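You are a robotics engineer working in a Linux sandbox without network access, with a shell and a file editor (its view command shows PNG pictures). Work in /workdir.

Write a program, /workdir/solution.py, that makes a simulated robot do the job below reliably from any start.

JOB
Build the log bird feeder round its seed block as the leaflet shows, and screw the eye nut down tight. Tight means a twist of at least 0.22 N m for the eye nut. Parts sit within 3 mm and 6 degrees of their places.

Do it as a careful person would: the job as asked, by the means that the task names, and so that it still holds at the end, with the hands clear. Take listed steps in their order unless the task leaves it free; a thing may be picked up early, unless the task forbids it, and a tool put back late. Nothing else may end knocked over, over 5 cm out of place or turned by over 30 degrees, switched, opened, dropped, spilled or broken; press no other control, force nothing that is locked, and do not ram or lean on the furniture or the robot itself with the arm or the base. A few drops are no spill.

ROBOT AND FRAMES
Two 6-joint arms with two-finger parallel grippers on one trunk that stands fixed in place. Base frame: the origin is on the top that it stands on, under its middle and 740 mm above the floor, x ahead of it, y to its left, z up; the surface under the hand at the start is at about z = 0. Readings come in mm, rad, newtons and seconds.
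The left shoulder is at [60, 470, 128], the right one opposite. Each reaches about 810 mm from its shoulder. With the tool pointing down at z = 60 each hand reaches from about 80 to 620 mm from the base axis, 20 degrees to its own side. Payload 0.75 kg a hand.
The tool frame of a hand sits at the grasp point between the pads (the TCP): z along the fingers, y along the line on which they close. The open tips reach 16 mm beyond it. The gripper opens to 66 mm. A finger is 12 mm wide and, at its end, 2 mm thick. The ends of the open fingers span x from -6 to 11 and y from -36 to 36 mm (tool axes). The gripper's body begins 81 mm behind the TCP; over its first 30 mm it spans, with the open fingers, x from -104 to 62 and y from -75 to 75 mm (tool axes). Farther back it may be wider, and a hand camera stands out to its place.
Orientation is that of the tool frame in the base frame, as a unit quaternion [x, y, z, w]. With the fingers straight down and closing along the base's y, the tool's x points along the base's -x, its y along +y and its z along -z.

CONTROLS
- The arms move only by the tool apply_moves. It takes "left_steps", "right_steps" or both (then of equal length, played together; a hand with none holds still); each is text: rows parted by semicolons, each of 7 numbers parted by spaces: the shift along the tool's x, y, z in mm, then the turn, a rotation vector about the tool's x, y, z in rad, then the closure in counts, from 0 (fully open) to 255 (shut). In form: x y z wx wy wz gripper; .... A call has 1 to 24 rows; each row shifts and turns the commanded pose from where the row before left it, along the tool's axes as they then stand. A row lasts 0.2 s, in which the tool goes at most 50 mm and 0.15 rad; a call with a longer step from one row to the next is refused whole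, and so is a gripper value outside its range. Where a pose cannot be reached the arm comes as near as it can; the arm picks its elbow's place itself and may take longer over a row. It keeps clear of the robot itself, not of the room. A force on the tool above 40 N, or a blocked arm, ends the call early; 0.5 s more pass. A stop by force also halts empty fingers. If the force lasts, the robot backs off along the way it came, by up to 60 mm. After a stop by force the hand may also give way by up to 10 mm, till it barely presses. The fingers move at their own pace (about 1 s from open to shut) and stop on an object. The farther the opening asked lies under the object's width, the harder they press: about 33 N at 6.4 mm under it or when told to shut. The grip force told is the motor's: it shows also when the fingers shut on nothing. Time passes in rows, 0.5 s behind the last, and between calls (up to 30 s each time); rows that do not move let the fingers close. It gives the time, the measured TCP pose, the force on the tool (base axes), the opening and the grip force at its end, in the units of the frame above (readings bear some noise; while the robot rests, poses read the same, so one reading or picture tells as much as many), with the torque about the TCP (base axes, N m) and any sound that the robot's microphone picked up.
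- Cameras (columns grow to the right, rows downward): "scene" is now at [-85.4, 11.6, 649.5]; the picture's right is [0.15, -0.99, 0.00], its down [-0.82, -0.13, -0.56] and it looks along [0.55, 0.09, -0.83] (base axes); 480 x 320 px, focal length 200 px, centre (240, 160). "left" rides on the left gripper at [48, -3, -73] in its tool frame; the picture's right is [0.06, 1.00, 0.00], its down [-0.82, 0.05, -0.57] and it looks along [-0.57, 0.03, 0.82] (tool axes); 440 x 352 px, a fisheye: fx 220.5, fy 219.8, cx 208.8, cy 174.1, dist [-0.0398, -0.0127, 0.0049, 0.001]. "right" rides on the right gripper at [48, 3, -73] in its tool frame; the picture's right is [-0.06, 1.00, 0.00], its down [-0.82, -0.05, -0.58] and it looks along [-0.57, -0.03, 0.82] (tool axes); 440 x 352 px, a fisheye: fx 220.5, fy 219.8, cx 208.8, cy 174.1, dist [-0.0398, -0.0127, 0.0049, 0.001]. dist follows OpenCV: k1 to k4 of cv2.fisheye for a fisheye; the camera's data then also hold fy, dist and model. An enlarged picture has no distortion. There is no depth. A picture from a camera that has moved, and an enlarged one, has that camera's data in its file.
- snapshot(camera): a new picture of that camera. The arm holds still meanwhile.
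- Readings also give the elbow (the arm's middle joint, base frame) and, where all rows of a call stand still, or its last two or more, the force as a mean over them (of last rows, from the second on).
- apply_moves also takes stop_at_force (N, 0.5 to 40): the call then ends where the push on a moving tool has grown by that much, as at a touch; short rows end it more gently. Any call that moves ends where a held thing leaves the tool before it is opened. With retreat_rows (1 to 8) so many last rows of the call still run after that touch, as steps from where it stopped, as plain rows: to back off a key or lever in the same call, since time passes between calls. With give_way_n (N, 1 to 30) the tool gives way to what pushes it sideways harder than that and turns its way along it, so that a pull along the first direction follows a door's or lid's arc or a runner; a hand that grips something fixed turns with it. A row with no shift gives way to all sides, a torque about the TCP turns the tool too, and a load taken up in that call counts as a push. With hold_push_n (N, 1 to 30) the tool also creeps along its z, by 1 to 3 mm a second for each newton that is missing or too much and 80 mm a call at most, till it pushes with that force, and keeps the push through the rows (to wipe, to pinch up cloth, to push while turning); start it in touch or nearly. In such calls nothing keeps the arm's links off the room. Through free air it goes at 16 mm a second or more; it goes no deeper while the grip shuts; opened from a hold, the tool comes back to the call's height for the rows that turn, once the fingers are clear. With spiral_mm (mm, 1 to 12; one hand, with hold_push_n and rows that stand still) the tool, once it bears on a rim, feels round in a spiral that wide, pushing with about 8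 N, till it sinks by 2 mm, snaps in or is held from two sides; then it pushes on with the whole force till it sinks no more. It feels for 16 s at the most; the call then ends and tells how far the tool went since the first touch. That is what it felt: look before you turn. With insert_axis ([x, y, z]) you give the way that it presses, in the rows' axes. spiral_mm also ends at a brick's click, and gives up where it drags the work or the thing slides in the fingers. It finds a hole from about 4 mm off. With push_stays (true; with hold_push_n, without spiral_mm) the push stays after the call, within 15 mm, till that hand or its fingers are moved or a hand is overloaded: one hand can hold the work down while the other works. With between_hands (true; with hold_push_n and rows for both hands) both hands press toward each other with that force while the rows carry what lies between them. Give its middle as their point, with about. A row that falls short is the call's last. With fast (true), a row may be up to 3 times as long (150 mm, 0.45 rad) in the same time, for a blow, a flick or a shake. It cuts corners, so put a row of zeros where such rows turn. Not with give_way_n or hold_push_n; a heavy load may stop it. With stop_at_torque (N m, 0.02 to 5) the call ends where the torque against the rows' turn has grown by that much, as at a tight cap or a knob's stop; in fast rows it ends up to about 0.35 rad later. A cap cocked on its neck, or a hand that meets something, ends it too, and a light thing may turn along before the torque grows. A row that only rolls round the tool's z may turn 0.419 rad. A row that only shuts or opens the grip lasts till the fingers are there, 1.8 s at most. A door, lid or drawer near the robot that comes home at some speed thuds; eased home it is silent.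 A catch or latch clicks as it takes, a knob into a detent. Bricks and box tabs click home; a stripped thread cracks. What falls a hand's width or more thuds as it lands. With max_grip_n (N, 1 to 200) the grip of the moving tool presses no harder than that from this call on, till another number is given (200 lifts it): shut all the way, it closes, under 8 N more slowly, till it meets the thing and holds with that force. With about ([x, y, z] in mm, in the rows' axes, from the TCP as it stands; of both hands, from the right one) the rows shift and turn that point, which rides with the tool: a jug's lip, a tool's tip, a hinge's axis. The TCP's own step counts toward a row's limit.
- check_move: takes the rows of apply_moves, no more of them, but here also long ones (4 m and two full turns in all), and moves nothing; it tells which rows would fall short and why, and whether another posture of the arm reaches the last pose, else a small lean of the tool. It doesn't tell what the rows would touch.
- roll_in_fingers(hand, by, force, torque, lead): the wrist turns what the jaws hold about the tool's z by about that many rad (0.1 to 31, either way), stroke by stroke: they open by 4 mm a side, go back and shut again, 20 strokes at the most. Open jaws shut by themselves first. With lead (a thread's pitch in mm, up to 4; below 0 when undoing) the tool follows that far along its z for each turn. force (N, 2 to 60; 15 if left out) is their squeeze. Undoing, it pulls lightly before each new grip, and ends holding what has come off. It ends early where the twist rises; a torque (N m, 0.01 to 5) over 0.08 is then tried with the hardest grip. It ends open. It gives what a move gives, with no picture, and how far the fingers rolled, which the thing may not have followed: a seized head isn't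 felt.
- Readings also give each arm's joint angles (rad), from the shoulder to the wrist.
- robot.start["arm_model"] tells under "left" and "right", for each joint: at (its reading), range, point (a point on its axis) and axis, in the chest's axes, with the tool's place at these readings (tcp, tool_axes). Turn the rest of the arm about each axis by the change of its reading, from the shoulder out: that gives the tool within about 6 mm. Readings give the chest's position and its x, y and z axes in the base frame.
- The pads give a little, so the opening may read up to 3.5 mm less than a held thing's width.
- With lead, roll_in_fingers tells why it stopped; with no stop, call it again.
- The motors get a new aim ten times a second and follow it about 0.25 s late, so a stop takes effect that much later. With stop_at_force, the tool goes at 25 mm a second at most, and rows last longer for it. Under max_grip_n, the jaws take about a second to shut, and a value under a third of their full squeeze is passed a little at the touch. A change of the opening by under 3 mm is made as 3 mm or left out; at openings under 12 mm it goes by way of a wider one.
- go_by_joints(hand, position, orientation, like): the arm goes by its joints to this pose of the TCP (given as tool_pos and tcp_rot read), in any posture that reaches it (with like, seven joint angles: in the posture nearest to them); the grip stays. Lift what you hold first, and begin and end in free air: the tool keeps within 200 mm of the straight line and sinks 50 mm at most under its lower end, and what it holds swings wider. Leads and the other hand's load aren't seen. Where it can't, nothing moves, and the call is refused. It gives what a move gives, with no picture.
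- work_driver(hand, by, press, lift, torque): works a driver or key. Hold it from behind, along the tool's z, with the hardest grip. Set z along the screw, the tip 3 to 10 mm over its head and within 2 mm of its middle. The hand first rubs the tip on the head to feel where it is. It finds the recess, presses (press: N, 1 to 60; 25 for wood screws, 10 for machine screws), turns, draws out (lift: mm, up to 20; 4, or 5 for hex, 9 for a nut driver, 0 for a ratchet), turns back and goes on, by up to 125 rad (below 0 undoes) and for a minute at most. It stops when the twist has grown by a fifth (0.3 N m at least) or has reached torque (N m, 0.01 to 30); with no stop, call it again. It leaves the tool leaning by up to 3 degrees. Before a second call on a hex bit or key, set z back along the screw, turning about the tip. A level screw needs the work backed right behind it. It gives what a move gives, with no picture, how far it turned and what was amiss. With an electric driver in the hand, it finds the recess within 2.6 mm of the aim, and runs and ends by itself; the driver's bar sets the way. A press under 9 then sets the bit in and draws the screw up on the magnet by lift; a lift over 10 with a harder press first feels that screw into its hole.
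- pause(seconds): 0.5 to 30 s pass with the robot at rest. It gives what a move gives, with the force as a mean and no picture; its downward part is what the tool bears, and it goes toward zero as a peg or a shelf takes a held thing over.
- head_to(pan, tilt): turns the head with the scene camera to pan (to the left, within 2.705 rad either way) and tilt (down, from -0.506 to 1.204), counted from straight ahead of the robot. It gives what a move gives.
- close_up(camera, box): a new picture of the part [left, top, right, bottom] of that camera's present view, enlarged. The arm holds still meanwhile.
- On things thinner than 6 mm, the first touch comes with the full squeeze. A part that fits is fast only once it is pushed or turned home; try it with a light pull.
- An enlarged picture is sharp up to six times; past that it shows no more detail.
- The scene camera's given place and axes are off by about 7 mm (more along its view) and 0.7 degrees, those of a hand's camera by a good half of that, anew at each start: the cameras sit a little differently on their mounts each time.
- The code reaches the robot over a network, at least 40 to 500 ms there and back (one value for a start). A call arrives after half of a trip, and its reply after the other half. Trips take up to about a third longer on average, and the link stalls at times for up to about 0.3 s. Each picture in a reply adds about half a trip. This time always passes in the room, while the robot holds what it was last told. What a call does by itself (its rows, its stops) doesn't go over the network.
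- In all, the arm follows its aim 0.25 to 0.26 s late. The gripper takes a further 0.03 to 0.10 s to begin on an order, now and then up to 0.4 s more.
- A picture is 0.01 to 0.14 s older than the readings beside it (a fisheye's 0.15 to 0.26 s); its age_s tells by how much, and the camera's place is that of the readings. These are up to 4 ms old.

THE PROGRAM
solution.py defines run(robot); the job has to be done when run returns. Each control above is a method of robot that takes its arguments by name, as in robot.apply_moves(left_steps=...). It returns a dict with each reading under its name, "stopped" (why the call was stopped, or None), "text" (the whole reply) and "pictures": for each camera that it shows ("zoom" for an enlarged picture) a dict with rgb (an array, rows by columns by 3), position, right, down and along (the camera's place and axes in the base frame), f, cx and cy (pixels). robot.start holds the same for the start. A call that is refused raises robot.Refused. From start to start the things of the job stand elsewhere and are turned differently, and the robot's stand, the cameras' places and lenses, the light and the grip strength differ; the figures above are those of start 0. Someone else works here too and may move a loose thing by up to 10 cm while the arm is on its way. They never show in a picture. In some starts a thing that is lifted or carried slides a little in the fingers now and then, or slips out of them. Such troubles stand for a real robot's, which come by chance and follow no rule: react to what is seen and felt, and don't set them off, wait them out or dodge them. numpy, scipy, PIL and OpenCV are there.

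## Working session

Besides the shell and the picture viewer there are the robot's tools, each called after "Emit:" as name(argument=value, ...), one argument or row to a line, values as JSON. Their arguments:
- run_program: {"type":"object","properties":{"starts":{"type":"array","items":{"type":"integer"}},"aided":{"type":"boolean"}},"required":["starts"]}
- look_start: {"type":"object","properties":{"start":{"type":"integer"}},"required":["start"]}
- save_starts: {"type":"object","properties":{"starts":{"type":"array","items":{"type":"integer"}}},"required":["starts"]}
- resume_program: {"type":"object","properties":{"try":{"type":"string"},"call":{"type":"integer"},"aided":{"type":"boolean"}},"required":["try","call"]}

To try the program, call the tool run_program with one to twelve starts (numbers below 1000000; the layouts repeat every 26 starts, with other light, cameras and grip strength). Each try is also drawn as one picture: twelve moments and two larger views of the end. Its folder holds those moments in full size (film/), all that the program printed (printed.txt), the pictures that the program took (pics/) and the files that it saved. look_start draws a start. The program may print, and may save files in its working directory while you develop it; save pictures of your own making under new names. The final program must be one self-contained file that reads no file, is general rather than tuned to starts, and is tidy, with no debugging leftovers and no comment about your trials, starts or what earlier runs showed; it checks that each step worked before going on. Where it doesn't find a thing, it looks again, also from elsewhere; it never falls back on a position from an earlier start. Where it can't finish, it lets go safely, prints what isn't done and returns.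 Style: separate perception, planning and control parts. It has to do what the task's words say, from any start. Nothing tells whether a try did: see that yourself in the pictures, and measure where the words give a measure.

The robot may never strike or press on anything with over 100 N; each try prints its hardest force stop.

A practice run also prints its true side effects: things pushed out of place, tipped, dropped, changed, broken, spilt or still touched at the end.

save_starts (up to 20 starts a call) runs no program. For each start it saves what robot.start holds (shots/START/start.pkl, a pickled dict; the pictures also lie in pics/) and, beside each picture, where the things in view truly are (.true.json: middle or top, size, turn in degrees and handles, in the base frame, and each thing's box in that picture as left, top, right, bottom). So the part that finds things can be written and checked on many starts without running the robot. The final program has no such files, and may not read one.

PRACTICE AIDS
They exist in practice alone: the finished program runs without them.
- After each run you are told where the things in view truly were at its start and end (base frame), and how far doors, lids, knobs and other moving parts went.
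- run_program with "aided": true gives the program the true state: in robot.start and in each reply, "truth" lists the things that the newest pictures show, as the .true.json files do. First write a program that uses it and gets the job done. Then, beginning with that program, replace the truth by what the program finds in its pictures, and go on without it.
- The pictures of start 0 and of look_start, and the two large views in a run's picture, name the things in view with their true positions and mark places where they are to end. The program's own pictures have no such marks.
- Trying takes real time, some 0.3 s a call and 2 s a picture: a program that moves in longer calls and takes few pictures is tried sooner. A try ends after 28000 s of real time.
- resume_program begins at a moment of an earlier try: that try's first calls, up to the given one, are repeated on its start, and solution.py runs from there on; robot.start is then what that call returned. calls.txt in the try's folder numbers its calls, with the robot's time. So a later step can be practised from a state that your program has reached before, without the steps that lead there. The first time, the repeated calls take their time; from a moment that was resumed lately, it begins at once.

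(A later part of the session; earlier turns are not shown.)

```bash
cd /workdir && cat src/a_geometry.py src/b_shapes.py src/b_tkinds.py
```

```text
"""Build the log bird feeder round its seed block and screw the eye nut tight.

The file has five parts: geometry and part shapes, perception (fitting the shapes to
pictures), planning (grasps, reach, free paths), control (moving the arms) and the job.
Lengths are in mm; a pose is a 4 x 4 matrix.
"""
import collections
import copy
import itertools

import cv2
import numpy as np
from scipy.ndimage import map_coordinates
from scipy.spatial import ConvexHull, cKDTree
from scipy.spatial.transform import Rotation

# ======================================================================================
# Geometry
# ======================================================================================

X, Y, Z = np.eye(3)
DEG = np.pi / 180


def unit(v):
    v = np.asarray(v, float)
    return v / np.maximum(np.linalg.norm(v, axis=-1, keepdims=True), 1e-12)


def rotation(vector):
    return cv2.Rodrigues(np.asarray(vector, float))[0]


def rotvec(matrix):
    return Rotation.from_matrix(matrix[:3, :3]).as_rotvec()


def pose(position=(0, 0, 0), axes=None):
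    out = np.eye(4)
    out[:3, 3] = position
    if axes is not None:
        out[:3, :3] = axes
    return out


def shift(x=0.0, y=0.0, z=0.0):
    return pose((x, y, z))


def turn(axis, degrees):
    return pose(axes=rotation(np.asarray(axis, float) * degrees * DEG))


def inverse(p):
    return np.linalg.inv(p)


def carry(p, points):
    """The points, given in the frame of pose p (or of each of several), in the parent frame."""
    origin = p[:3, 3] if p.ndim == 2 else p[..., None, :3, 3]
    return np.asarray(points, float) @ np.swapaxes(p[..., :3, :3], -1, -2) + origin


def nudge(p, twist):
    """Pose p shifted by twist[:3] and turned by twist[3:] about its own origin."""
    return pose(p[:3, 3] + twist[:3], rotation(twist[3:]) @ p[:3, :3])


def offset(p, origin):
    """The twist that nudges pose origin onto pose p."""
    return np.concatenate([p[:3, 3] - origin[:3, 3], rotvec(p[:3, :3] @ origin[:3, :3].T)])


def apart(p, q):
    """Distance in mm and angle in degrees between two poses."""
    twist = offset(p, q)
    return np.linalg.norm(twist[:3]), np.linalg.norm(twist[3:]) / DEG


def line(start, end, step=5.0):
    """Poses evenly spread from start to end, about so many mm (or half as many degrees) apart."""
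    distance, angle = apart(end, start)
    count = int(max(distance, 2 * angle) / step) + 2
    return np.array([nudge(start, share * offset(end, start)) for share in np.linspace(0, 1, count)])


def axes_from(z, x):
    """Right-handed axes with the given z, and their x as near as can be to the given one."""
    z = unit(z)
    x = unit(np.asarray(x, float) - z * np.dot(x, z))
    return np.column_stack([x, np.cross(z, x), z])


def tilt_of(direction):
    """The angle in degrees between a direction and straight up."""
    return np.arccos(np.clip(unit(direction)[2], -1, 1)) / DEG


def heading(direction):
    return np.arctan2(direction[1], direction[0]) / DEG


def wrapped(degrees, period=360.0):
    return (degrees + period / 2) % period - period / 2


class Solid:
    """A convex piece of one material: the hull of some corner points."""

    def __init__(self, corners, material):
        hull = ConvexHull(corners)
        self.material = material
        self.corners = hull.points[hull.vertices]
        self.triangles = hull.points[hull.simplices]
        self.triangle_normals = hull.equations[:, :3]
        _, first = np.unique(np.round(hull.equations, 4) + 0.0, axis=0, return_index=True)
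        self.planes = hull.equations[first]
        self.low, self.high = hull.min_bound, hull.max_bound
        self.edges = []
        for a, others in enumerate(hull.neighbors):
            for k, b in enumerate(others):
                normals = hull.equations[[a, b], :3]
                if a < b and normals[0] @ normals[1] < 0.9999:
                    self.edges.append((*hull.points[np.delete(hull.simplices[a], k)], *normals))

    def depth(self, points):
        """How far the points lie inside (negative outside)."""
        return -(points @ self.planes[:, :3].T + self.planes[:, 3]).max(axis=1)

    def entry(self, eye, rays):
        """For each ray from the eye, the multiple of it at which it enters (inf: it misses)."""
        gap = -(self.planes[:, :3] @ eye + self.planes[:, 3])
        rate = rays @ self.planes[:, :3].T
        rate[np.abs(rate) < 1e-9] = 1e-9
        reach = gap / rate
        enter = np.where(rate < 0, reach, 0).max(axis=1)
        leave = np.where(rate > 0, reach, np.inf).min(axis=1)
        return np.where(enter < leave, enter, np.inf)


class Shape:
    """A union of solids, sampled for its visible edges and for its skin."""

    def __init__(self, solids, marks=(), step=3.0, creases=True):
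        self.solids = solids
        self.corners = np.vstack([s.corners for s in solids])
        self.low, self.high = self.corners.min(axis=0), self.corners.max(axis=0)
        self._sample_edges(marks, step)
        self._sample_skin(step)
        self.sharp &= creases

    def _covered(self, points, own):
        inside = np.zeros(len(points), bool)
        for solid in self.solids:
            if solid is not own:
                inside |= solid.depth(points) > 0
        return inside

    def _sample_edges(self, marks, step):
        """Each sample: point, tangent, the two face normals, its length and its material."""
        blocks = []
        for solid in [*self.solids, None]:
            rows = []
            for a, b, n1, n2 in (solid.edges if solid else marks):
                length = np.linalg.norm(b - a)
                count = max(1, int(round(length / step)))
                for t in (np.arange(count) + 0.5) / count:
                    rows.append([*(a + t * (b - a)), *unit(b - a), *n1, *n2, length / count,
                                 solid.material if solid else ANY])
            if rows:
                rows = np.array(rows)
                point, n1, n2 = rows[:, 0:3], rows[:, 6:9], rows[:, 9:12]
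                if solid:
                    rows = rows[~self._covered(point + 0.3 * n1 - 0.1 * n2, solid)
                                & ~self._covered(point + 0.3 * n2 - 0.1 * n1, solid)]
                blocks.append(rows)
        rows = np.vstack(blocks)
        self.points, self.tangents = rows[:, 0:3], rows[:, 3:6]
        self.normals = rows[:, 6:9], rows[:, 9:12]
        self.lengths, self.materials = rows[:, 12], rows[:, 13].astype(int)
        self.sharp = (np.sum(rows[:, 6:9] * rows[:, 9:12], axis=1) < 0.8) | (self.materials == ANY)

    def _sample_skin(self, step):
        random = np.random.default_rng(0)
        blocks = []
        for solid in self.solids:
            a, b, c = solid.triangles.transpose(1, 0, 2)
            area = np.linalg.norm(np.cross(b - a, c - a), axis=1) / 2
            pick = random.choice(len(area), int(4 * area.sum() / step ** 2) + 8, p=area / area.sum())
            points = np.einsum('nk,nkj->nj', random.dirichlet([1, 1, 1], len(pick)), solid.triangles[pick])
            normals = solid.triangle_normals[pick]
            rows = np.column_stack([points, normals, np.full(len(pick), solid.material)])
            blocks.append(rows[~self._covered(points + 0.3 * normals, solid)])
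        rows = np.vstack(blocks)
        rows = rows[np.sort(np.unique(np.floor(rows[:, :3] / step), axis=0, return_index=True)[1])]
        rows = random.permutation(rows)
        self.skin, self.skin_normals, self.skin_materials = rows[:, :3], rows[:, 3:6], rows[:, 6].astype(int)

    def distance(self, points):
        """A lower bound of how far the points lie outside."""
        return np.min([-solid.depth(points) for solid in self.solids], axis=0)

    def dots(self, spacing):
        """Points about so far apart that cover the surface, its edges included."""
        points = np.vstack([self.corners, self.points[self.sharp], self.skin])
        tree, open_ = cKDTree(points), np.ones(len(points), bool)
        chosen = []
        for k in range(len(points)):
            if open_[k]:
                chosen.append(k)
                open_[tree.query_ball_point(points[k], 0.8 * spacing)] = False
        return points[chosen]

    def outline(self, eye):
        """Indices of the edge samples that face the eye, and which of them are silhouette."""
        toward = eye - self.points
        front = [np.sum(toward * n, axis=1) > 0 for n in self.normals]
        rim = front[0] != front[1]
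        index = np.flatnonzero(rim | (self.sharp & front[0]))
        return index, rim[index]

    def entry(self, eye, rays):
        """The multiple of each ray at which it first meets the shape, and the material there."""
        nearest = np.full(len(rays), np.inf)
        material = np.full(len(rays), ANY)
        safe = np.where(np.abs(rays) < 1e-9, 1e-9, rays)

        def through_box(box, among):
            a, b = (box.low - eye) / safe[among], (box.high - eye) / safe[among]
            leave = np.maximum(a, b).min(axis=1)
            return among[(np.minimum(a, b).max(axis=1) <= leave) & (leave > 0)]

        near = through_box(self, np.arange(len(rays)))
        for solid in self.solids if len(near) else ():
            index = through_box(solid, near)
            if len(index):
                reach = solid.entry(eye, rays[index])
                closer = reach < nearest[index]
                nearest[index[closer]], material[index[closer]] = reach[closer], solid.material
        return nearest, material


class Backdrop(Shape):
    """A shape that hides nothing: it counts as lying behind all else."""

    def entry(self, eye, rays):
        reach, material = super().entry(eye, rays)
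        return 2 * reach, material


def block(low, high):
    return np.array(list(itertools.product(*zip(low, high))), float)


def circle(radius, count=32):
    angle = (np.arange(count) + 0.5) * 2 * np.pi / count
    return radius * np.column_stack([np.cos(angle), np.sin(angle)])


def extrude(section, axis, start, end):
    """Corners of a prism: a 2-D section in the other two axes, drawn along one axis."""
    return np.vstack([np.insert(np.asarray(section, float), axis, at, axis=1) for at in (start, end)])


def rim_marks(radius, height, facing):
    """The rim of a round hole in a level face, as edges."""
    ring = np.insert(circle(radius, 20), 2, height, axis=1)
    return [(a, b, facing * Z, facing * Z) for a, b in zip(ring, np.roll(ring, 1, axis=0))]


# ======================================================================================
# The shapes of the parts
# ======================================================================================

WOOD, BOARD, RED, COPPER, SEED, ROOFING, STEEL, TRAY, MAT, PAPER, BLACK, ANY = range(12)

DIM = dict(log_r=11.0, log_half=67.4, notch_at=45.0, notch_half=10.5, flat=8.0,
           floor_half=85.0, floor_top=14.0, sill_z=19.0, rod_r=2.9, rod_top=205.7, thread_z=186.0,
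           seed_r=27.0, seed_half=37.5, seed_bore=4.4,
           gable_t=6.0, gable_half=67.4, gable_eave=11.2, gable_top=50.0,
           ridge_w=11.0, ridge_half=80.0, ridge_h=21.0, roof_half=78.2, roof_w=88.0, roof_drop=72.0, roof_t=6.2,
           roof_z=21.9, roof_hole=4.4,
           collar_r0=14.0, collar_r1=11.0, collar_h=9.0, collar_bore=3.75,
           boss_r=9.0, boss_h=11.0, ring_r=13.3, ring_t=3.5, ring_z=26.0,
           tray_foot=2.7, tray_top=10.7, rail_top=18.2, rack_x=115.0, rack_y=150.0, rack_rail_x=105.5, rail_half=9.5,
           tray_x=125.0, tray_y=150.0, tray_rail_x=-45.0, tray_rail_y=-110.0, tray_rail_half=38.0,
           leaf_half=210.0, leaf_back=137.0, leaf_top=263.0, leaf_t=4.0, leaf_base=193.0, leaf_rib=125.0, leaf_rib_top=0.85,
           peg_x=88.0, peg_y0=-111.0, peg_y1=-20.0, peg_y2=60.0, peg_r=2.3, peg_top=17.5,
           tip_z=16.0, tip_a=-1.7, tip_b=8.4, tip_t=1.55, fa=-17.4, fb=17.4, fi=4.35, fo=21.6)


def log_pieces(top_notches=True, lower=-np.inf):
    """Corner sets of a log along x, with a flat notch above and below near each end."""
    d = DIM
    whole = circle(d['log_r'])
    cut = []
    for a, b in zip(whole, np.roll(whole, -1, axis=0)):
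        top = d['flat'] if top_notches else np.inf
        if -d['flat'] <= a[1] <= top:
            cut.append(a)
        for level in (-d['flat'], top):
            if (a[1] - level) * (b[1] - level) < 0:
                cut.append(a + (b - a) * (level - a[1]) / (b[1] - a[1]))
    inner, outer = d['notch_at'] - d['notch_half'], d['notch_at'] + d['notch_half']
    stops = [-d['log_half'], -outer, -inner, inner, outer, d['log_half']]
    pieces = [extrude(cut if k % 2 else whole, 0, stops[k], stops[k + 1]) for k in range(5)]
    for piece in pieces:
        piece[:, 2] = np.maximum(piece[:, 2], lower)
    return pieces


def log_shape():
    return Shape([Solid(p, WOOD) for p in log_pieces()])


def gable_shape():
    d = DIM
    h = d['gable_half']
    board = extrude([(-h, 0), (h, 0), (h, d['gable_eave']), (0, d['gable_top']), (-h, d['gable_eave'])],
                    1, -d['gable_t'], d['gable_t'])
    return Shape([Solid(p, WOOD) for p in log_pieces(top_notches=False)] + [Solid(board, RED)])


def floor_shape():
    d = DIM
    h = d['floor_half']
    solids = [Solid(block((-h, -h, 0), (h, h, d['floor_top'])), BOARD),
              Solid(extrude(circle(d['rod_r'], 16), 2, d['floor_top'], d['rod_top']), STEEL)]
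    for side in (-1, 1):
        solids += [Solid(p + (0, side * d['notch_at'], d['sill_z']), WOOD)
                   for p in log_pieces(lower=d['floor_top'] - d['sill_z'] - 0.5)]
    return Shape(solids)


def seed_shape():
    d = DIM
    h = d['seed_half']
    return Shape([Solid(extrude(circle(d['seed_r'], 48), 2, -h, h), SEED)],
                 rim_marks(d['seed_bore'], h, 1) + rim_marks(d['seed_bore'], -h, -1))


def roof_shape():
    """The ridge runs along x; the origin is the middle of the hole in its top face."""
    d = DIM
    solids = [Solid(block((-d['ridge_half'], -d['ridge_w'], -d['ridge_h']), (d['ridge_half'], d['ridge_w'], 0)), WOOD)]
    inner = np.array([d['ridge_w'], -d['roof_z']])
    slope = unit(np.array([d['roof_w'], -d['roof_drop'] + 0.87 * d['roof_t']]) - inner)
    down = np.array([slope[1], -slope[0]]) * d['roof_t']
    outer = inner + slope * (d['roof_w'] - inner[0]) / slope[0]
    for side in (-1, 1):
        section = np.array([inner, outer, outer + down, inner + down]) * (side, 1)
        solids.append(Solid(extrude(section, 0, -d['roof_half'], d['roof_half']), ROOFING))
    return Shape(solids, rim_marks(d['roof_hole'], 0, 1))


def collar_shape():
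    """The origin is the middle of the wide face."""
    d = DIM
    cone = np.vstack([np.insert(circle(d['collar_r0']), 2, 0, axis=1),
                      np.insert(circle(d['collar_r1']), 2, d['collar_h'], axis=1)])
    return Shape([Solid(cone, COPPER)],
                 rim_marks(d['collar_bore'], d['collar_h'], 1) + rim_marks(d['collar_bore'], 0, -1), step=2.0)


def nut_shape():
    """The origin is the mouth of the thread; the ring stands in the x-z plane."""
    d = DIM
    solids = [Solid(extrude(circle(d['boss_r']), 2, 0, d['boss_h']), STEEL)]
    tube = np.insert(circle(d['ring_t'], 16), 2, 0, axis=1) + (d['ring_r'], 0, 0)
    cuts = [carry(shift(z=d['ring_z']) @ turn(Y, a), tube) for a in np.linspace(0, 360, 25)]
    solids += [Solid(np.vstack(pair), STEEL) for pair in zip(cuts, cuts[1:])]
    return Shape(solids, step=2.0)


def rack_shape(loaded=False):
    d = DIM
    solids = [Solid(block((-d['rack_x'], -d['rack_y'], d['tray_foot']), (d['rack_x'], d['rack_y'], d['tray_top'])), TRAY)]
    for y in (a + b * d['notch_at'] for a in (-76, 76) for b in (-1, 1)):
        solids.append(Solid(block((-d['rack_rail_x'], y - d['rail_half'], d['tray_top']),
                                  (d['rack_rail_x'], y + d['rail_half'], d['rail_top'])), TRAY))
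    for x, y in itertools.product(range(-88, 89, 44), (-76, 76)) if loaded else ():
        log = extrude(circle(d['log_r'], 16) + (x, d['rail_top'] + d['flat']), 1, y - d['log_half'], y + d['log_half'])
        solids.append(Solid(log, WOOD))
    return Shape(solids, step=4.0)


def tray_shape():
    d = DIM
    solids = [Solid(block((-d['tray_x'], -d['tray_y'], d['tray_foot']), (d['tray_x'], d['tray_y'], d['tray_top'])), TRAY)]
    y, h = d['tray_rail_y'], d['tray_rail_half']
    for x in (d['tray_rail_x'] + b * d['notch_at'] for b in (-1, 1)):
        solids.append(Solid(block((x - d['rail_half'], y - h, d['tray_top']), (x + d['rail_half'], y + h, d['rail_top'])), TRAY))
    for y in (d['peg_y0'], d['peg_y1'], d['peg_y2']):
        solids.append(Solid(extrude(circle(d['peg_r'], 12) + (d['peg_x'], y), 2, d['tray_top'], d['peg_top']), TRAY))
    return Shape(solids, step=4.0)


def leaflet_shape():
    """The sheet leans back from its foot line, which runs along y through the origin."""
    d = DIM
    section = [(0, 0), (-d['leaf_t'], 0), (-d['leaf_back'], d['leaf_top']), (-d['leaf_back'] - d['leaf_t'], d['leaf_top'] - 1)]
    rib = [(-d['leaf_t'], 0), (10 - d['leaf_base'], 0), np.multiply(section[-1], d['leaf_rib_top'])]
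    pieces = [extrude(section, 1, -d['leaf_half'], d['leaf_half']),
              block((-d['leaf_base'], -d['leaf_half'], 0), (-d['leaf_t'], d['leaf_half'], 2))]
    pieces += [extrude(rib, 1, side * d['leaf_rib'] - 2, side * d['leaf_rib'] + 2) for side in (-1, 1)]
    return Shape([Solid(piece, PAPER) for piece in pieces], step=6.0)


def finger_sections(side):
    d = DIM
    rows = [(d['tip_z'], d['tip_a'], d['tip_b'], 0.0, d['tip_t']), (-29.0, d['fa'], d['fb'], d['fi'], d['fo']),
            (-41.0, -22.0, 29.0, 5.3, 26.0), (-56.0, -25.0, 30.0, 6.5, 28.0), (-77.0, -17.0, 22.0, 6.5, 28.0)]
    return [block((a, inner, z), (b, outer, z)) * (1, side, 1) for z, a, b, inner, outer in rows]


def fingertip_shape(side):
    return Shape([Solid(np.vstack(finger_sections(side)[:2]), BLACK)], step=2.0, creases=False)


def finger_root_shape(side):
    sections = finger_sections(side)
    return Shape([Solid(np.vstack(pair), BLACK) for pair in zip(sections[1:], sections[2:])], step=6.0)


def palm_shape():
    boxes = [((-17, -76, -102), (23, 76, -77)), ((-35, -30, -142), (20, 30, -98)),
             ((-108, -24, -142), (-34, 24, -95)), ((-35, -35, -215), (35, 35, -140)),
             ((20, -9, -97), (62, 9, -74))]
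    return Shape([Solid(block(*b), BLACK) for b in boxes], step=8.0)


def limb_shape():
    """The upper arm or the forearm, along z from the joint that carries it."""
    return Shape([Solid(extrude(circle(42, 8), 2, -20, 320), BLACK)], step=12.0)


# ======================================================================================
# The kinds of parts: where they belong, how they can lie, and how they can be held
# ======================================================================================

TIPS = {side: fingertip_shape(side) for side in (-1, 1)}
ROOTS = {side: finger_root_shape(side) for side in (-1, 1)}
PALM, LIMB = palm_shape(), limb_shape()
PAD_X = 3.3
FULL_OPENING = 66.0


def grasp(point, pitch, flip, depth, yaw=0.0, roll=0.0):
    """A tool pose that closes along y on a point, leaning toward +x by pitch.

    The fingertips reach depth beyond the point. With flip 0 the camera is on the upper side.
    """
    return (shift(*point) @ turn(Z, yaw) @ turn(X, roll) @ turn(Y, 180 + pitch) @ turn(Z, flip)
            @ shift(x=-PAD_X, z=depth - DIM['tip_z']))


class Kind:
    """What all parts of one kind share.

    count: how many there are; rests: the ways it can lie, and wobble: by how many degrees they
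    may be off; alike: the turns that leave it looking the same; seated: those that its seat
    allows; grasps: rows of tool pose, width between the fingers and cost; squeeze: the grip force;
    mouth: the height at which the rod enters it; looks: the shape that it is recognised by.
    """

    def __init__(self, name, shape, count=1, rests=(), wobble=0.05, alike=(np.eye(4),), seated=None,
                 grasps=(), squeeze=20.0, mouth=None, drop=0.0, looks=None):
        self.name, self.shape, self.count, self.wobble, self.squeeze = name, shape, count, wobble, squeeze
        self.mouth, self.drop, self.looks = mouth, drop, looks or shape
        self.rests = np.array([shift(z=-carry(rest, shape.corners)[:, 2].min()) @ rest for rest in rests] or [np.eye(4)])
        self.alike = np.array(alike)
        self.seated = self.alike if seated is None else np.array(seated)
        self.tools, self.widths, self.costs = (np.array([row[k] for row in grasps]) for k in range(3))
        self.dots = shape.dots(np.clip(np.ptp(shape.corners, axis=0).max() / 14, 4, 10))


def spins(count):
    return [turn(Z, 360 * k / count) for k in range(count)]


def either_way_up(turns):
    return turns + [t @ turn(X, 180) for t in turns]


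def log_grasps():
    return [(grasp((along, 0, 0), pitch, flip, depth, roll=roll), 22.0,
             (along / 32) ** 2 + (roll / 25) ** 2 + (pitch / 50) ** 2 + (9 - depth) / 4)
            for along in (0, 12, 22, 30, 60) for pitch in (-30, -15, 0, 15, 25, 32, 39, 46, 54)
            for roll in (-50, -40, -30, -20, -10, 0, 10, 20, 30, 40, 50) for flip in (0, 180) for depth in (5, 8)]


def gable_grasps():
    return [(grasp((along, 0, 25 - 0.2 * along), pitch, flip, 7), 12.0, (along / 20) ** 2 + (pitch / 50) ** 2)
            for along in (0, 12, 24) for pitch in range(-60, 61, 6) for flip in (0, 180)]


def seed_grasps():
    return [(grasp((0, 0, height), pitch, flip, depth), 54.0, ((pitch - 60) / 30) ** 2 + (9 - depth) / 4 + height / 40)
            for height in (0, 12, 24) for pitch in range(42, 91, 6) for flip in (0, 180) for depth in (5, 9)]


def roof_grasps():
    return [(grasp((along, 0, -10), pitch, flip, 6), 22.0, (along / 25) ** 2 + (pitch / 60) ** 2)
            for along in (0, 12, 24, 40) for pitch in range(24, 85, 6) for flip in (0, 180)]


def collar_grasps():
    """By the rim, with the fingertips reaching past it."""
    return [(shift(x=-2.5) @ grasp((0, 0, 5 * np.sin(pitch * DEG) - 3.5), pitch, flip, 0), 27.0, ((pitch - 30) / 20) ** 2)
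            for pitch in range(20, 56, 5) for flip in (0, 180)]


def collar_pinches():
    """By the cone, where the collar stands on a flat top."""
    return np.array([shift(x=-4) @ grasp((0, 0, 5 * np.sin(pitch * DEG) + 3), pitch, flip, 0)
                     for pitch in range(10, 41, 5) for flip in (0, 180)])


def nut_grasps():
    by_boss = [(grasp((0, 0, 4.5), pitch, flip, depth, yaw=yaw), 18.0, 0.5 + (6 - depth) / 3)
               for yaw in (-90, 90) for pitch in range(70, 131, 6) for flip in (0, 180) for depth in (3, 6)]
    by_ring = [(grasp((0, 0, DIM['ring_z']), pitch, flip, depth), 7.0, ((pitch - 35) / 30) ** 2 + (10 - depth) / 8)
               for pitch in range(20, 66, 5) for flip in (0, 180) for depth in (0, 10)]
    return by_boss + by_ring


UPRIGHT = np.eye(4)
FLOOR = Kind('floor', floor_shape(), alike=spins(2))
RACK = Kind('log rack', rack_shape(), alike=spins(2), looks=rack_shape(loaded=True))
PARTS_TRAY = Kind('tray', tray_shape())
LEAFLET = Kind('leaflet', leaflet_shape())
SEED_BLOCK = Kind('seed block', seed_shape(), 1, [UPRIGHT, turn(X, 90)], 4.0, either_way_up(spins(36)),
                  grasps=seed_grasps(), squeeze=12.0, mouth=-DIM['seed_half'])
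LOG = Kind('log', log_shape(), 10, [UPRIGHT], 3.0, either_way_up(spins(2)), grasps=log_grasps())
GABLE = Kind('gable', gable_shape(), 2, [UPRIGHT, turn(X, 96)], 5.0, spins(2), grasps=gable_grasps())
ROOF = Kind('roof', roof_shape(), 1, [UPRIGHT], 5.0, spins(2), grasps=roof_grasps(), squeeze=30.0, mouth=-DIM['ridge_h'])
COLLAR = Kind('collar', collar_shape(), 1, [UPRIGHT, turn(X, 180)], 4.0, spins(36), grasps=collar_grasps(), squeeze=15.0,
              mouth=0.0, drop=8.0)
NUT = Kind('eye nut', nut_shape(), 1, [UPRIGHT, turn(X, 100)], 10.0, spins(2), seated=spins(36), grasps=nut_grasps(),
           mouth=0.0)
KINDS = (LEAFLET, RACK, FLOOR, GABLE, ROOF, PARTS_TRAY, SEED_BLOCK, LOG, COLLAR, NUT)
FIXTURES = (LEAFLET, FLOOR, PARTS_TRAY, RACK)


def assembly():
    """The leaflet's steps: each a kind of part and its seats in the floor's frame."""
    d = DIM
    steps = [(SEED_BLOCK, [shift(z=d['floor_top'] + d['seed_half'] + 1)])]
    for layer in range(1, 7):
        height = d['sill_z'] + 2 * d['flat'] * layer
        seats = [turn(Z, 90 * (layer % 2)) @ shift(0, side * d['notch_at'], height) for side in (-1, 1)]
        steps.append((LOG if layer < 6 else GABLE, seats))
    ridge = height + d['gable_top'] + 23.0
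    return steps + [(ROOF, [shift(z=ridge) @ turn(Z, 90)]), (COLLAR, [shift(z=ridge)]), (NUT, [shift(z=d['rod_top'])])]
```

```bash
cd /workdir && cat src/c_vision.py src/d_search.py
```

```text
# ======================================================================================
# Perception: pictures, and fitting shapes to them
# ======================================================================================

# Each material's colour as log(red / green), log(blue / green), log(green): mean and spread.
COLOURS = {
    WOOD: ((0.26, -0.42, 5.10), (0.10, 0.13, 0.35)), BOARD: ((0.30, -0.32, 4.75), (0.08, 0.08, 0.35)),
    RED: ((0.75, -0.17, 4.20), (0.16, 0.09, 0.50)), COPPER: ((0.54, -0.40, 4.35), (0.12, 0.12, 0.45)),
    SEED: ((0.17, -0.45, 4.85), (0.08, 0.16, 0.45)), ROOFING: ((-0.32, -0.25, 4.70), (0.07, 0.06, 0.45)),
    STEEL: ((0.00, -0.03, 4.85), (0.08, 0.08, 0.50)), TRAY: ((-0.10, 0.04, 4.95), (0.06, 0.06, 0.50)),
    MAT: ((-0.19, -0.14, 4.85), (0.05, 0.05, 0.40)), PAPER: ((0.02, -0.03, 5.30), (0.06, 0.06, 0.25)),
    BLACK: ((0.05, -0.06, 3.80), (0.08, 0.08, 0.45))}
LOOK_ALIKES = {(WOOD, BOARD): 0.6, (WOOD, SEED): 0.7, (BOARD, COPPER): 0.3, (RED, COPPER): 0.3, (ROOFING, MAT): 0.3,
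               (STEEL, PAPER): 0.8, (STEEL, TRAY): 0.3, (STEEL, BLACK): 0.5, (BOARD, SEED): 0.3}


def colour_tables():
    """For each of 64 ** 3 colours: the chance of each material, and how well each would explain it."""
    red, green, blue = np.log(np.mgrid[:64, :64, :64].reshape(3, -1) * 4 + 8.0).astype(np.float32)
    feature = np.column_stack([red - green, blue - green, green])
    chance = np.full((len(feature), ANY + 1), 0.3, np.float32)
    for material, (mean, spread) in COLOURS.items():
        chance[:, material] = (1 + np.sum(((feature - mean) / spread) ** 2, axis=1) / 6) ** -4.5 / np.prod(spread)
    chance /= chance.sum(axis=1, keepdims=True)
    alike = np.eye(ANY + 1, dtype=np.float32)
    for (a, b), value in LOOK_ALIKES.items():
        alike[a, b] = alike[b, a] = value
    alike[MAT, ROOFING] = 0.85
    alike[[STEEL, BLACK], COPPER] = 0.3
    alike[ANY, :] = 0.3
    alike[:, ANY] = 0.7
    return chance, chance @ alike


CHANCE, LIKENESS = colour_tables()


def information(shift_sigma, turn_sigma, frame=np.eye(4)):
    """The weight of a belief about a pose that is good to so many mm and degrees along a frame's axes."""
    sigma = np.concatenate([np.broadcast_to(shift_sigma, 3), np.broadcast_to(turn_sigma, 3) * DEG])
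    axes = np.kron(np.eye(2), frame[:3, :3])
    return axes / sigma ** 2 @ axes.T


class Body:
    """A rigid thing whose pose is kept relative to a parent body, or to the robot's base."""

    def __init__(self, local, shape=None, parent=None):
        self.local, self.shape, self.parent = local, shape, parent
        self.stamp = None

    @property
    def pose(self):
        return self.local if self.parent is None else self.parent.pose @ self.local

    @pose.setter
    def pose(self, value):
        self.local = value if self.parent is None else inverse(self.parent.pose) @ value

    @property
    def position(self):
        return self.pose[:3, 3]

    def attach(self, parent):
        where = self.pose
        self.parent = parent
        self.pose = where

    def rides_on(self, other):
        return self is other or (self.parent is not None and self.parent.rides_on(other))


class Part(Body):
    def __init__(self, kind, where):
        super().__init__(where, kind.shape)
        self.kind = kind


def given_pose(picture):
    axes = axes_from(picture['along'], picture['right'])
    return pose(picture['position'], axes)


class Camera(Body):
    """A camera, with the gains that take out its colour cast."""

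    def __init__(self, local, parent=None):
        super().__init__(local, parent=parent)
        self.gains = np.ones(3)

    def balance(self, picture):
        """Set the gains so that the green mat in this picture gets its usual colour."""
        view = View(picture, self)
        pixels = view.project(np.mgrid[250:700:15, -650:650:15, 0:1].reshape(3, -1).T)
        colours = view.sample(view.smooth, pixels[view.shows(pixels)][None])[0] + 6
        greenish = colours[colours[:, 1] > colours[:, ::2].max(axis=1)]
        if len(greenish) > 50:
            red, blue, green = COLOURS[MAT][0]
            self.gains = np.exp([red + green, green, blue + green]) / np.median(greenish, axis=0)


class View(Body):
    """A picture with its lens. As a body it has x to the right, y down and z ahead."""

    def __init__(self, picture, camera):
        super().__init__(np.eye(4), parent=camera)
        self.rgb = picture['rgb'].astype(np.float32)
        self.size = np.array(self.rgb.shape[1::-1])
        self.focal = np.array([picture['f'], picture.get('fy', picture['f'])])
        self.centre = np.array([picture['cx'], picture['cy']]) - 0.5
        self.distortion = picture.get('dist')
        self.smooth = cv2.GaussianBlur(self.rgb, (0, 0), 0.7)
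        self.colour = (np.clip((self.smooth + 6) * camera.gains - 6, 0, 255).astype(np.int32) // 4) @ (4096, 64, 1)

    def _radius(self, angle):
        return angle * np.polyval([*self.distortion[::-1], 1], angle ** 2)

    def project(self, points):
        """Pixels of points given in the base frame."""
        local = carry(inverse(self.pose), points)
        if self.distortion is None:
            return self.centre + self.focal * local[..., :2] / np.maximum(local[..., 2:], 1e-3)
        off = np.maximum(np.linalg.norm(local[..., :2], axis=-1, keepdims=True), 1e-9)
        angle = np.minimum(np.arctan2(off, local[..., 2:]), 1.5)
        return self.centre + self.focal * local[..., :2] / off * self._radius(angle)

    def rays(self, pixels):
        """Unit directions, in the base frame, in which these pixels look."""
        flat = (np.asarray(pixels, float) - self.centre) / self.focal
        depth = np.ones_like(flat[..., :1])
        if self.distortion is not None:
            radius = np.maximum(np.linalg.norm(flat, axis=-1, keepdims=True), 1e-9)
            table = np.linspace(0, 1.5, 300)
            angle = np.interp(radius, self._radius(table), table)
            flat, depth = flat / radius * np.sin(angle), np.cos(angle)
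        return unit(np.concatenate([flat, depth], axis=-1) @ self.pose[:3, :3].T)

    def on_level(self, pixels, height):
        """Where the rays of these pixels meet a level plane."""
        rays = self.rays(pixels)
        return self.position + rays * (height - self.position[2]) / np.minimum(rays[..., 2:], -1e-3)

    def shows(self, pixels, border=3):
        inside = np.all((pixels >= border) & (pixels <= self.size - 1 - border), axis=-1)
        if self.distortion is not None:
            inside &= np.linalg.norm((pixels - self.centre) / self.focal, axis=-1) < 0.97
        return inside

    def sample(self, image, pixels):
        """Values of an image of this view's size at a 2-D array of pixels."""
        return cv2.remap(image, pixels.astype(np.float32), None, cv2.INTER_LINEAR, borderMode=cv2.BORDER_REPLICATE)

    def likeness(self, pixels, materials):
        """How much the pixels look like these materials, from 0 to 1."""
        at = np.clip(pixels + 0.5, 0, self.size - 1).astype(int)
        return LIKENESS[self.colour[at[..., 1], at[..., 0]], materials]


def first_hit(bodies, eye, rays):
    """The multiple of each ray at which it first meets one of the bodies, and the material."""
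    nearest, material = np.full(len(rays), np.inf), np.full(len(rays), ANY)
    for body in bodies:
        into = inverse(body.pose)
        reach, stuff = body.shape.entry(carry(into, eye), rays @ into[:3, :3].T)
        closer = reach < nearest
        nearest[closer], material[closer] = reach[closer], stuff[closer]
    return nearest, material


class Trace:
    """The edges of some bodies that a view should show, and what it shows across them."""

    STEP = 0.5
    SIDE = 2.0

    def __init__(self, view, bodies, blockers, thin=1):
        self.view, self.bodies = view, bodies
        eye = view.position
        owner, local, points, tangents, lengths, rims, materials, outward = ([] for _ in range(8))
        for k, body in enumerate(bodies):
            where, shape = body.pose, body.shape
            index, rim = shape.outline(carry(inverse(where), eye))
            owner.append(np.full(len(index), k))
            local.append(shape.points[index])
            points.append(carry(where, shape.points[index]))
            tangents.append(shape.tangents[index] @ where[:3, :3].T)
            outward.append((shape.normals[0][index] + shape.normals[1][index]) @ where[:3, :3].T)
            lengths.append(shape.lengths[index])
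            materials.append(shape.materials[index])
            rims.append(rim)
        owner, local, points, tangents, lengths, rims, materials, outward = (
            np.concatenate(a) for a in (owner, local, points, tangents, lengths, rims, materials, outward))
        pixels = view.project(points)
        along = (view.project(points + 0.1 * tangents) - pixels) * 10
        across = unit(along[:, ::-1] * (1, -1))
        across *= np.where(np.sum(across * (view.project(points + 0.1 * outward) - pixels), axis=1) < 0, -1, 1)[:, None]
        span = np.linalg.norm(along, axis=1) * lengths
        keep = np.flatnonzero(view.shows(pixels) & (span > 0.2))[::thin]
        rays = points[keep] + 0.15 * outward[keep] - eye
        keep = keep[first_hit(blockers, eye, rays)[0] > 1 - 0.8 / np.linalg.norm(rays, axis=1)]
        self.owner, self.local, self.rim, self.materials = owner[keep], local[keep], rims[keep], materials[keep]
        self.pixels, self.across, self.span = pixels[keep], across[keep], np.minimum(span[keep], 8.0) * thin
        sides = view.rays(self.pixels + self.SIDE * np.array([-1, 1])[:, None, None] * self.across).reshape(-1, 3)
        self.inside, self.outside = first_hit(blockers, eye, sides)[1].reshape(2, -1)
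        self.inside = np.where(self.rim, self.materials, self.inside)

    def colour_fit(self, pixels, side):
        """How well the colours on both sides suit edges at these pixels (... x samples x 2)."""
        inner = self.view.likeness(pixels - side * self.across, self.inside)
        beyond = pixels + side * self.across
        outer = self.view.likeness(beyond, self.outside)
        other = 1 - self.view.likeness(beyond, self.inside)
        return inner * np.where(self.inside == self.outside, outer, np.maximum(outer, 0.8 * other) * (0.6 + 0.4 * other))

    def score(self, moves, side=2.0):
        """How well the colours suit the outline after each of these motions of the bodies."""
        use = (self.inside != self.outside) * self.span
        moved = np.einsum('mij,nj->mni', moves[:, :3, :3], self.points()) + moves[:, None, :3, 3]
        pixels = self.view.project(moved)
        return np.where(self.view.shows(pixels), self.colour_fit(pixels, side), 0.3) @ use / max(use.sum(), 1)

    def scan(self, reach):
        """Read the picture across each sample, so many pixels to both sides."""
        self.offsets = np.arange(-reach - 1, reach + 1.01, self.STEP)
        line = self.pixels + self.offsets[:, None, None] * self.across
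        self.suits = 0.1 + 0.9 * np.minimum(self.colour_fit(line, self.SIDE).T / 0.4, 1)
        self.strength = self._edge_strength(line.transpose(1, 0, 2))
        return self

    def _edge_strength(self, line):
        """How sharply the colour changes at each offset across each edge sample."""
        along = (self.across[:, ::-1] * (1, -1) * np.maximum(self.span, 2.5)[:, None])[:, None]
        colour = np.mean([self.view.sample(self.view.smooth, line + t * along) for t in (-0.4, -0.13, 0.13, 0.4)], axis=0)
        change = np.gradient(colour, self.STEP, axis=1)
        grey = change.mean(axis=2, keepdims=True)
        level = np.sqrt(colour.mean(axis=(1, 2)) + 10)[:, None]
        return np.sqrt(grey[..., 0] ** 2 + 2 * np.sum((change - grey) ** 2, axis=2)) / level

    def points(self):
        points = np.empty_like(self.local)
        for k, body in enumerate(self.bodies):
            points[self.owner == k] = carry(body.pose, self.local[self.owner == k])
        return points

    def match(self, points, slack):
        """For each sample, how far off the best nearby edge of the picture is, and its weight."""
        now = np.sum((self.view.project(points) - self.pixels) * self.across, axis=1)
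        left, mid, right = self.strength[:, :-2], self.strength[:, 1:-1], self.strength[:, 2:]
        peak = (mid > left) & (mid >= right)
        place = self.offsets[1:-1] + self.STEP * np.where(peak, (right - left) / (2 * (2 * mid - left - right) + 1e-9), 0)
        error = place - now[:, None]
        merit = (peak * self.suits[:, 1:-1] * mid ** 2 / (mid ** 2 + 0.3 ** 2) * np.minimum(mid, 3) ** 0.3
                 * np.exp(-0.5 * (error / slack) ** 2))
        best = np.arange(len(points)), merit.argmax(axis=1)
        return error[best], np.minimum(merit[best], 1)

    def gradients(self, points):
        """How far each sample moves across its edge, in pixels per mm along the base axes."""
        pixels = self.view.project(points)
        return np.column_stack([np.sum((self.view.project(points + 0.01 * axis) - pixels) * self.across, axis=1)
                                for axis in np.eye(3)]) * 100


class Fit:
    """Moves the free bodies (things, hands, cameras) until the shapes lie on the pictures' edges.

    sights: rows of a view, the bodies to trace in it and those that may hide them;
    free maps each free body to the information of the belief that it is where it now is.
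    """

    EDGE_NOISE = 2.0

    def __init__(self, sights, free):
        self.sights, self.free = sights, free
        self.belief = {body: body.local for body in free}
        self.traces, self.covariance = [], None

    def run(self, slacks):
        for slack in slacks:
            traces = [Trace(view, bodies, list(dict.fromkeys([*bodies, *blockers]))) for view, bodies, blockers in self.sights]
            self.traces = [trace.scan(2.5 * slack) for trace in traces if len(trace.local)]
            for tighter in (1.0, 1.0, 0.8, 0.6):
                self._step(slack * tighter)
        return self

    def _step(self, slack):
        size = 6 * len(self.free)
        normal, gradient = np.zeros((size, size)), np.zeros(size)
        for k, (body, weight) in enumerate(self.free.items()):
            part = slice(6 * k, 6 * k + 6)
            believed = self.belief[body] if body.parent is None else body.parent.pose @ self.belief[body]
            normal[part, part] += weight
            gradient[part] += weight @ offset(believed, body.pose)
        for trace in self.traces:
            points = trace.points()
            error, merit = trace.match(points, slack)
            slope = trace.gradients(points)
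            jacobian = np.zeros((len(points), size))
            for k, body in enumerate(self.free):
                sign = np.array([b.rides_on(body) for b in trace.bodies], float)[trace.owner] - trace.view.rides_on(body)
                jacobian[:, 6 * k:6 * k + 6] = sign[:, None] * np.hstack([slope, np.cross(points - body.position, slope)])
            weight = merit * trace.span / 4 / (self.EDGE_NOISE * max(1, slack / 2)) ** 2
            normal += jacobian.T @ (jacobian * weight[:, None])
            gradient += jacobian.T @ (weight * error)
        self.covariance = np.linalg.inv(normal)
        steps = (self.covariance @ gradient).reshape(-1, 6)
        for body, step in zip(self.free, steps):
            body.pose = nudge(body.pose, step)

    def support(self, *bodies, creases=False):
        """The share of these bodies' outline that lies on edges, and its visible length in pixels."""
        good = total = 0.0
        for trace in self.traces:
            mine = np.array([body in bodies for body in trace.bodies])[trace.owner] & (trace.rim | creases)
            merit = trace.match(trace.points(), 1.2)[1]
            good += np.sum((merit * trace.span)[mine])
            total += np.sum(trace.span[mine])
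        return good / max(total, 1), total

    def covariance_of(self, body):
        k = 6 * list(self.free).index(body)
        return self.covariance[k:k + 6, k:k + 6]

    def undo(self, bodies):
        for body in bodies:
            body.local = self.belief[body]


def swing_into_place(views, mover, pivot, bodies, blockers, degrees):
    """Turn the mover, which carries the cameras, about a pivot until the colours suit the bodies best."""
    look = views[0].pose[:3, :3]
    for step, side in ((degrees / 5, 3.0), (degrees / 15, 2.0)):
        turns = np.array(list(itertools.product(range(-5, 6), range(-5, 6), (-3, 0, 3)))) * step * DEG @ look.T
        moves = np.array([shift(*pivot) @ pose(axes=rotation(t)) @ shift(*-pivot) for t in turns])
        traces = [Trace(view, bodies, blockers, thin=3) for view in views]
        score = sum(trace.score(moves, side) * trace.span.sum() for trace in traces)
        mover.pose = inverse(moves[np.argmax(score)]) @ mover.pose


# ======================================================================================
# Perception: finding the parts
# ======================================================================================

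def find_table(view):
    """The table, as the outline of the patches of mat at its level."""
    points = np.moveaxis(np.mgrid[0:800:4, -800:800:4, 0:1][..., 0], 0, -1)
    pixels = view.project(points)
    mat = (view.shows(pixels) & (view.likeness(pixels, MAT) > 0.3)).astype(np.uint8)
    patch = points[cv2.morphologyEx(mat, cv2.MORPH_OPEN, np.ones((6, 6))) > 0][:, :2]
    corners = cv2.approxPolyDP(cv2.convexHull(patch.astype(np.float32)), 6, True)[:, 0]
    return Body(np.eye(4), Backdrop([Solid(extrude(corners, 2, -2, 0), MAT)], step=40.0))


def rest_belief(kind, height=None, slip=6.0, swing=8.0):
    """The information about a part that lies somewhere near here, on a level top."""
    wobble = kind.wobble
    return information((slip, slip, height or min(0.05 + wobble / 2, 2.0)), (wobble, wobble, swing))


def lower(part, eye, grounds):
    """Slide a part along the line of sight till it rests on the grounds, or on the table."""
    for _ in range(2):
        dots = carry(part.pose, part.kind.dots)
        above = part.position + 1e5 * Z
        gaps = np.minimum((first_hit(grounds, above, dots - above)[0] - 1) * 1e5, dots[:, 2])
        gap = part.position[2] if part.kind in FIXTURES else np.percentile(gaps[gaps > gaps.mean() - 60], 3)
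        ray = part.position - eye
        part.pose = shift(*(ray * -gap / ray[2])) @ part.pose


class Search:
    """Finds parts in a view, where they explain its colours better than the known bodies do."""

    PITCH = 2
    SAMPLES = 160

    def __init__(self, view, known, seed):
        self.view, self.known = view, []
        self.random = np.random.default_rng(seed)
        self.size = view.size // self.PITCH
        self.pixels = np.mgrid[:self.size[1], :self.size[0]][::-1].reshape(2, -1).T * self.PITCH
        self.rays = view.rays(self.pixels)
        self.likeness = LIKENESS[view.colour[self.pixels[:, 1], self.pixels[:, 0]]]
        self.reach, self.material = np.full(len(self.rays), np.inf), np.full(len(self.rays), ANY)
        self.glint, self.speckle = self._contrast(31, 3, 0.2), self._contrast(5, 11, 0.04)
        for body in known:
            self.add(body)

    def _contrast(self, wide, blur, full):
        """How much each pixel's brightness stands out from that of a window so wide, from 0 to 1."""
        grey = self.view.rgb.mean(axis=2).astype(np.uint8)
        contrast = cv2.blur(np.abs(np.log((grey + 8.0) / (cv2.medianBlur(grey, wide) + 8.0))), (blur, blur))
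        return np.minimum(contrast[self.pixels[:, 1], self.pixels[:, 0]] / full, 1)

    def add(self, body):
        self.known.append(body)
        reach, material = first_hit([body], self.view.position, self.rays)
        closer = reach < self.reach
        self.reach[closer], self.material[closer] = reach[closer], material[closer]
        self.gains = None

    def _gains(self):
        """For each pixel and material, how much better it would explain the pixel. Steel glints; seed is speckled."""
        expected = np.where(self.material == ANY, 0.6, self.likeness[np.arange(len(self.rays)), self.material])
        gains = self.likeness - expected[:, None]
        gains[:, SEED] = self.likeness[:, SEED] * self.speckle ** 2 - expected
        grey = self.likeness[:, [STEEL, TRAY, MAT, BLACK]].max(axis=1)
        bare = np.isin(self.material, (TRAY, MAT, BOARD, ANY)).astype(np.uint8).reshape(self.size[::-1])
        glint = self.glint * cv2.erode(bare, np.ones((7, 7))).ravel()
        gains[:, STEEL] = grey * glint - expected * (1 - 0.7 * glint)
        return gains

    def gain(self, kind, poses):
        """For each pose, how much better such a part there would explain the colours (-1 to 1)."""
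        shape, few = kind.looks, slice(self.SAMPLES)
        points = carry(poses, shape.skin[few])
        toward = self.view.position - points
        distance = np.linalg.norm(toward, axis=-1)
        weight = np.maximum(np.sum(toward * (shape.skin_normals[few] @ np.swapaxes(poses[:, :3, :3], 1, 2)), axis=-1), 0)
        pixels = self.view.project(points)
        cell = np.clip(pixels / self.PITCH + 0.5, 0, self.size - 1).astype(int) @ (1, self.size[0])
        seen = self.view.shows(pixels) & (distance < self.reach[cell] + (0 if kind in FIXTURES else 25))
        return np.sum(self.gains[cell, shape.skin_materials[few]] * weight * seen, axis=1) / weight.sum(axis=1)

    def guesses(self, kind, rest, tries=5000, keep=60):
        """The best few poses of a part that lies in this way: random guesses, bred toward more gain."""
        shape, random = kind.looks, self.random
        merit = np.maximum(self.gains[:, np.unique(shape.skin_materials)].max(axis=1) - 0.2, 0) ** 2
        merit = merit * (self.material != ANY) + 1e-9
        pixels = self.pixels[random.choice(len(merit), tries, p=merit / merit.sum())]
        poses = np.tile(shift(z=0 if kind in FIXTURES else 10) @ rest, (tries, 1, 1))
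        poses[:, :3] = about(2, random.uniform(0, 2 * np.pi, tries)) @ poses[:, :3]
        spots = np.einsum('nij,nj->ni', poses[:, :3, :3], random.choice(shape.skin, tries)) + poses[:, :3, 3]
        poses[:, :3, 3] += self.view.on_level(pixels, spots[:, 2:]) - spots
        size = np.max(shape.high - shape.low)
        for spread in (1.0, 0.6, 0.35, 0.2, 0.1):
            poses = self._best(kind, poses, keep, size * spread / 8)[0]
            young = np.repeat(poses, 16, axis=0)
            young[:, :3, :3] = about(2, random.normal(size=len(young)) * 25 * DEG * spread) @ young[:, :3, :3]
            young[:, :2, 3] += random.normal(size=(len(young), 2)) * size / 8 * spread
            poses = np.vstack([poses, young])
            keep = keep * 3 // 4
        return self._best(kind, poses, 6, size / 6)

    def _best(self, kind, poses, count, spacing):
        """The poses with the most gain, of which no two put the part in nearly the same place."""
        gain = self.gain(kind, poses)
        marks = carry(poses[:, None] @ kind.alike, kind.shape.high[None])[:, :, 0]
        chosen, left = [], np.argsort(-gain)
        while len(left) and len(chosen) < count:
            chosen.append(left[0])
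            left = left[np.maximum(np.linalg.norm(marks[left] - marks[left[0], 0], axis=2).min(axis=1),
                                   np.linalg.norm(poses[left, :3, 3] - poses[left[0], :3, 3], axis=1)) > spacing]
        return poses[chosen], gain[chosen]

    def find(self, kind):
        """The likeliest further part of this kind, and the share of its outline that the view bears out."""
        if self.gains is None:
            self.gains = self._gains()
        guesses = [guess for rest in kind.rests for guess in zip(*self.guesses(kind, rest))]
        guesses.sort(key=lambda guess: -guess[1])
        best, merit, support = None, 0.0, 0.0
        for where, gain in guesses:
            if gain < max(0.1, 0.6 * guesses[0][1]) or support > 0.85:
                break
            body = Body(where, kind.looks)
            fit = Fit([(self.view, [body], self.known)], {body: rest_belief(kind, 12.0, 10.0)})
            fit.run((12.0, 6.0, 3.0, 1.5)[kind not in FIXTURES:])
            share, gain = fit.support(body)[0], self.gain(kind, body.pose[None])[0]
            if gain > 0.1 and share * gain ** 0.5 > merit:
                best, merit, support = Part(kind, body.pose), share * gain ** 0.5, share
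        return best, support


class World:
    """What is known of the things on the table."""

    def __init__(self):
        self.table, self.parts = None, []
        self.searches = 0

    def of(self, *kinds):
        return [part for part in self.parts if part.kind in kinds]

    def loose(self, *kinds):
        """The parts that still lie about."""
        return [part for part in self.of(*kinds or KINDS) if part.parent is None and part.kind not in FIXTURES]

    def lacks(self, kind):
        return len(self.of(kind)) < kind.count

    @property
    def floor(self):
        return self.of(FLOOR)[0]

    def feeder(self):
        return [part for part in self.parts if part.rides_on(self.floor)]

    def discover(self, view, kinds, blockers, bar):
        """Add the lacking parts of these kinds that the view shows at least so clearly."""
        kinds = [kind for kind in kinds if self.lacks(kind)]
        if not kinds:
            return
        self.searches += 1
        search = Search(view, [self.table, *self.parts, *blockers], self.searches)
        for kind in kinds:
            while self.lacks(kind):
                part, support = search.find(kind)
                if support < bar:
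                    break
                search.add(part)
                self.parts.append(part)
```

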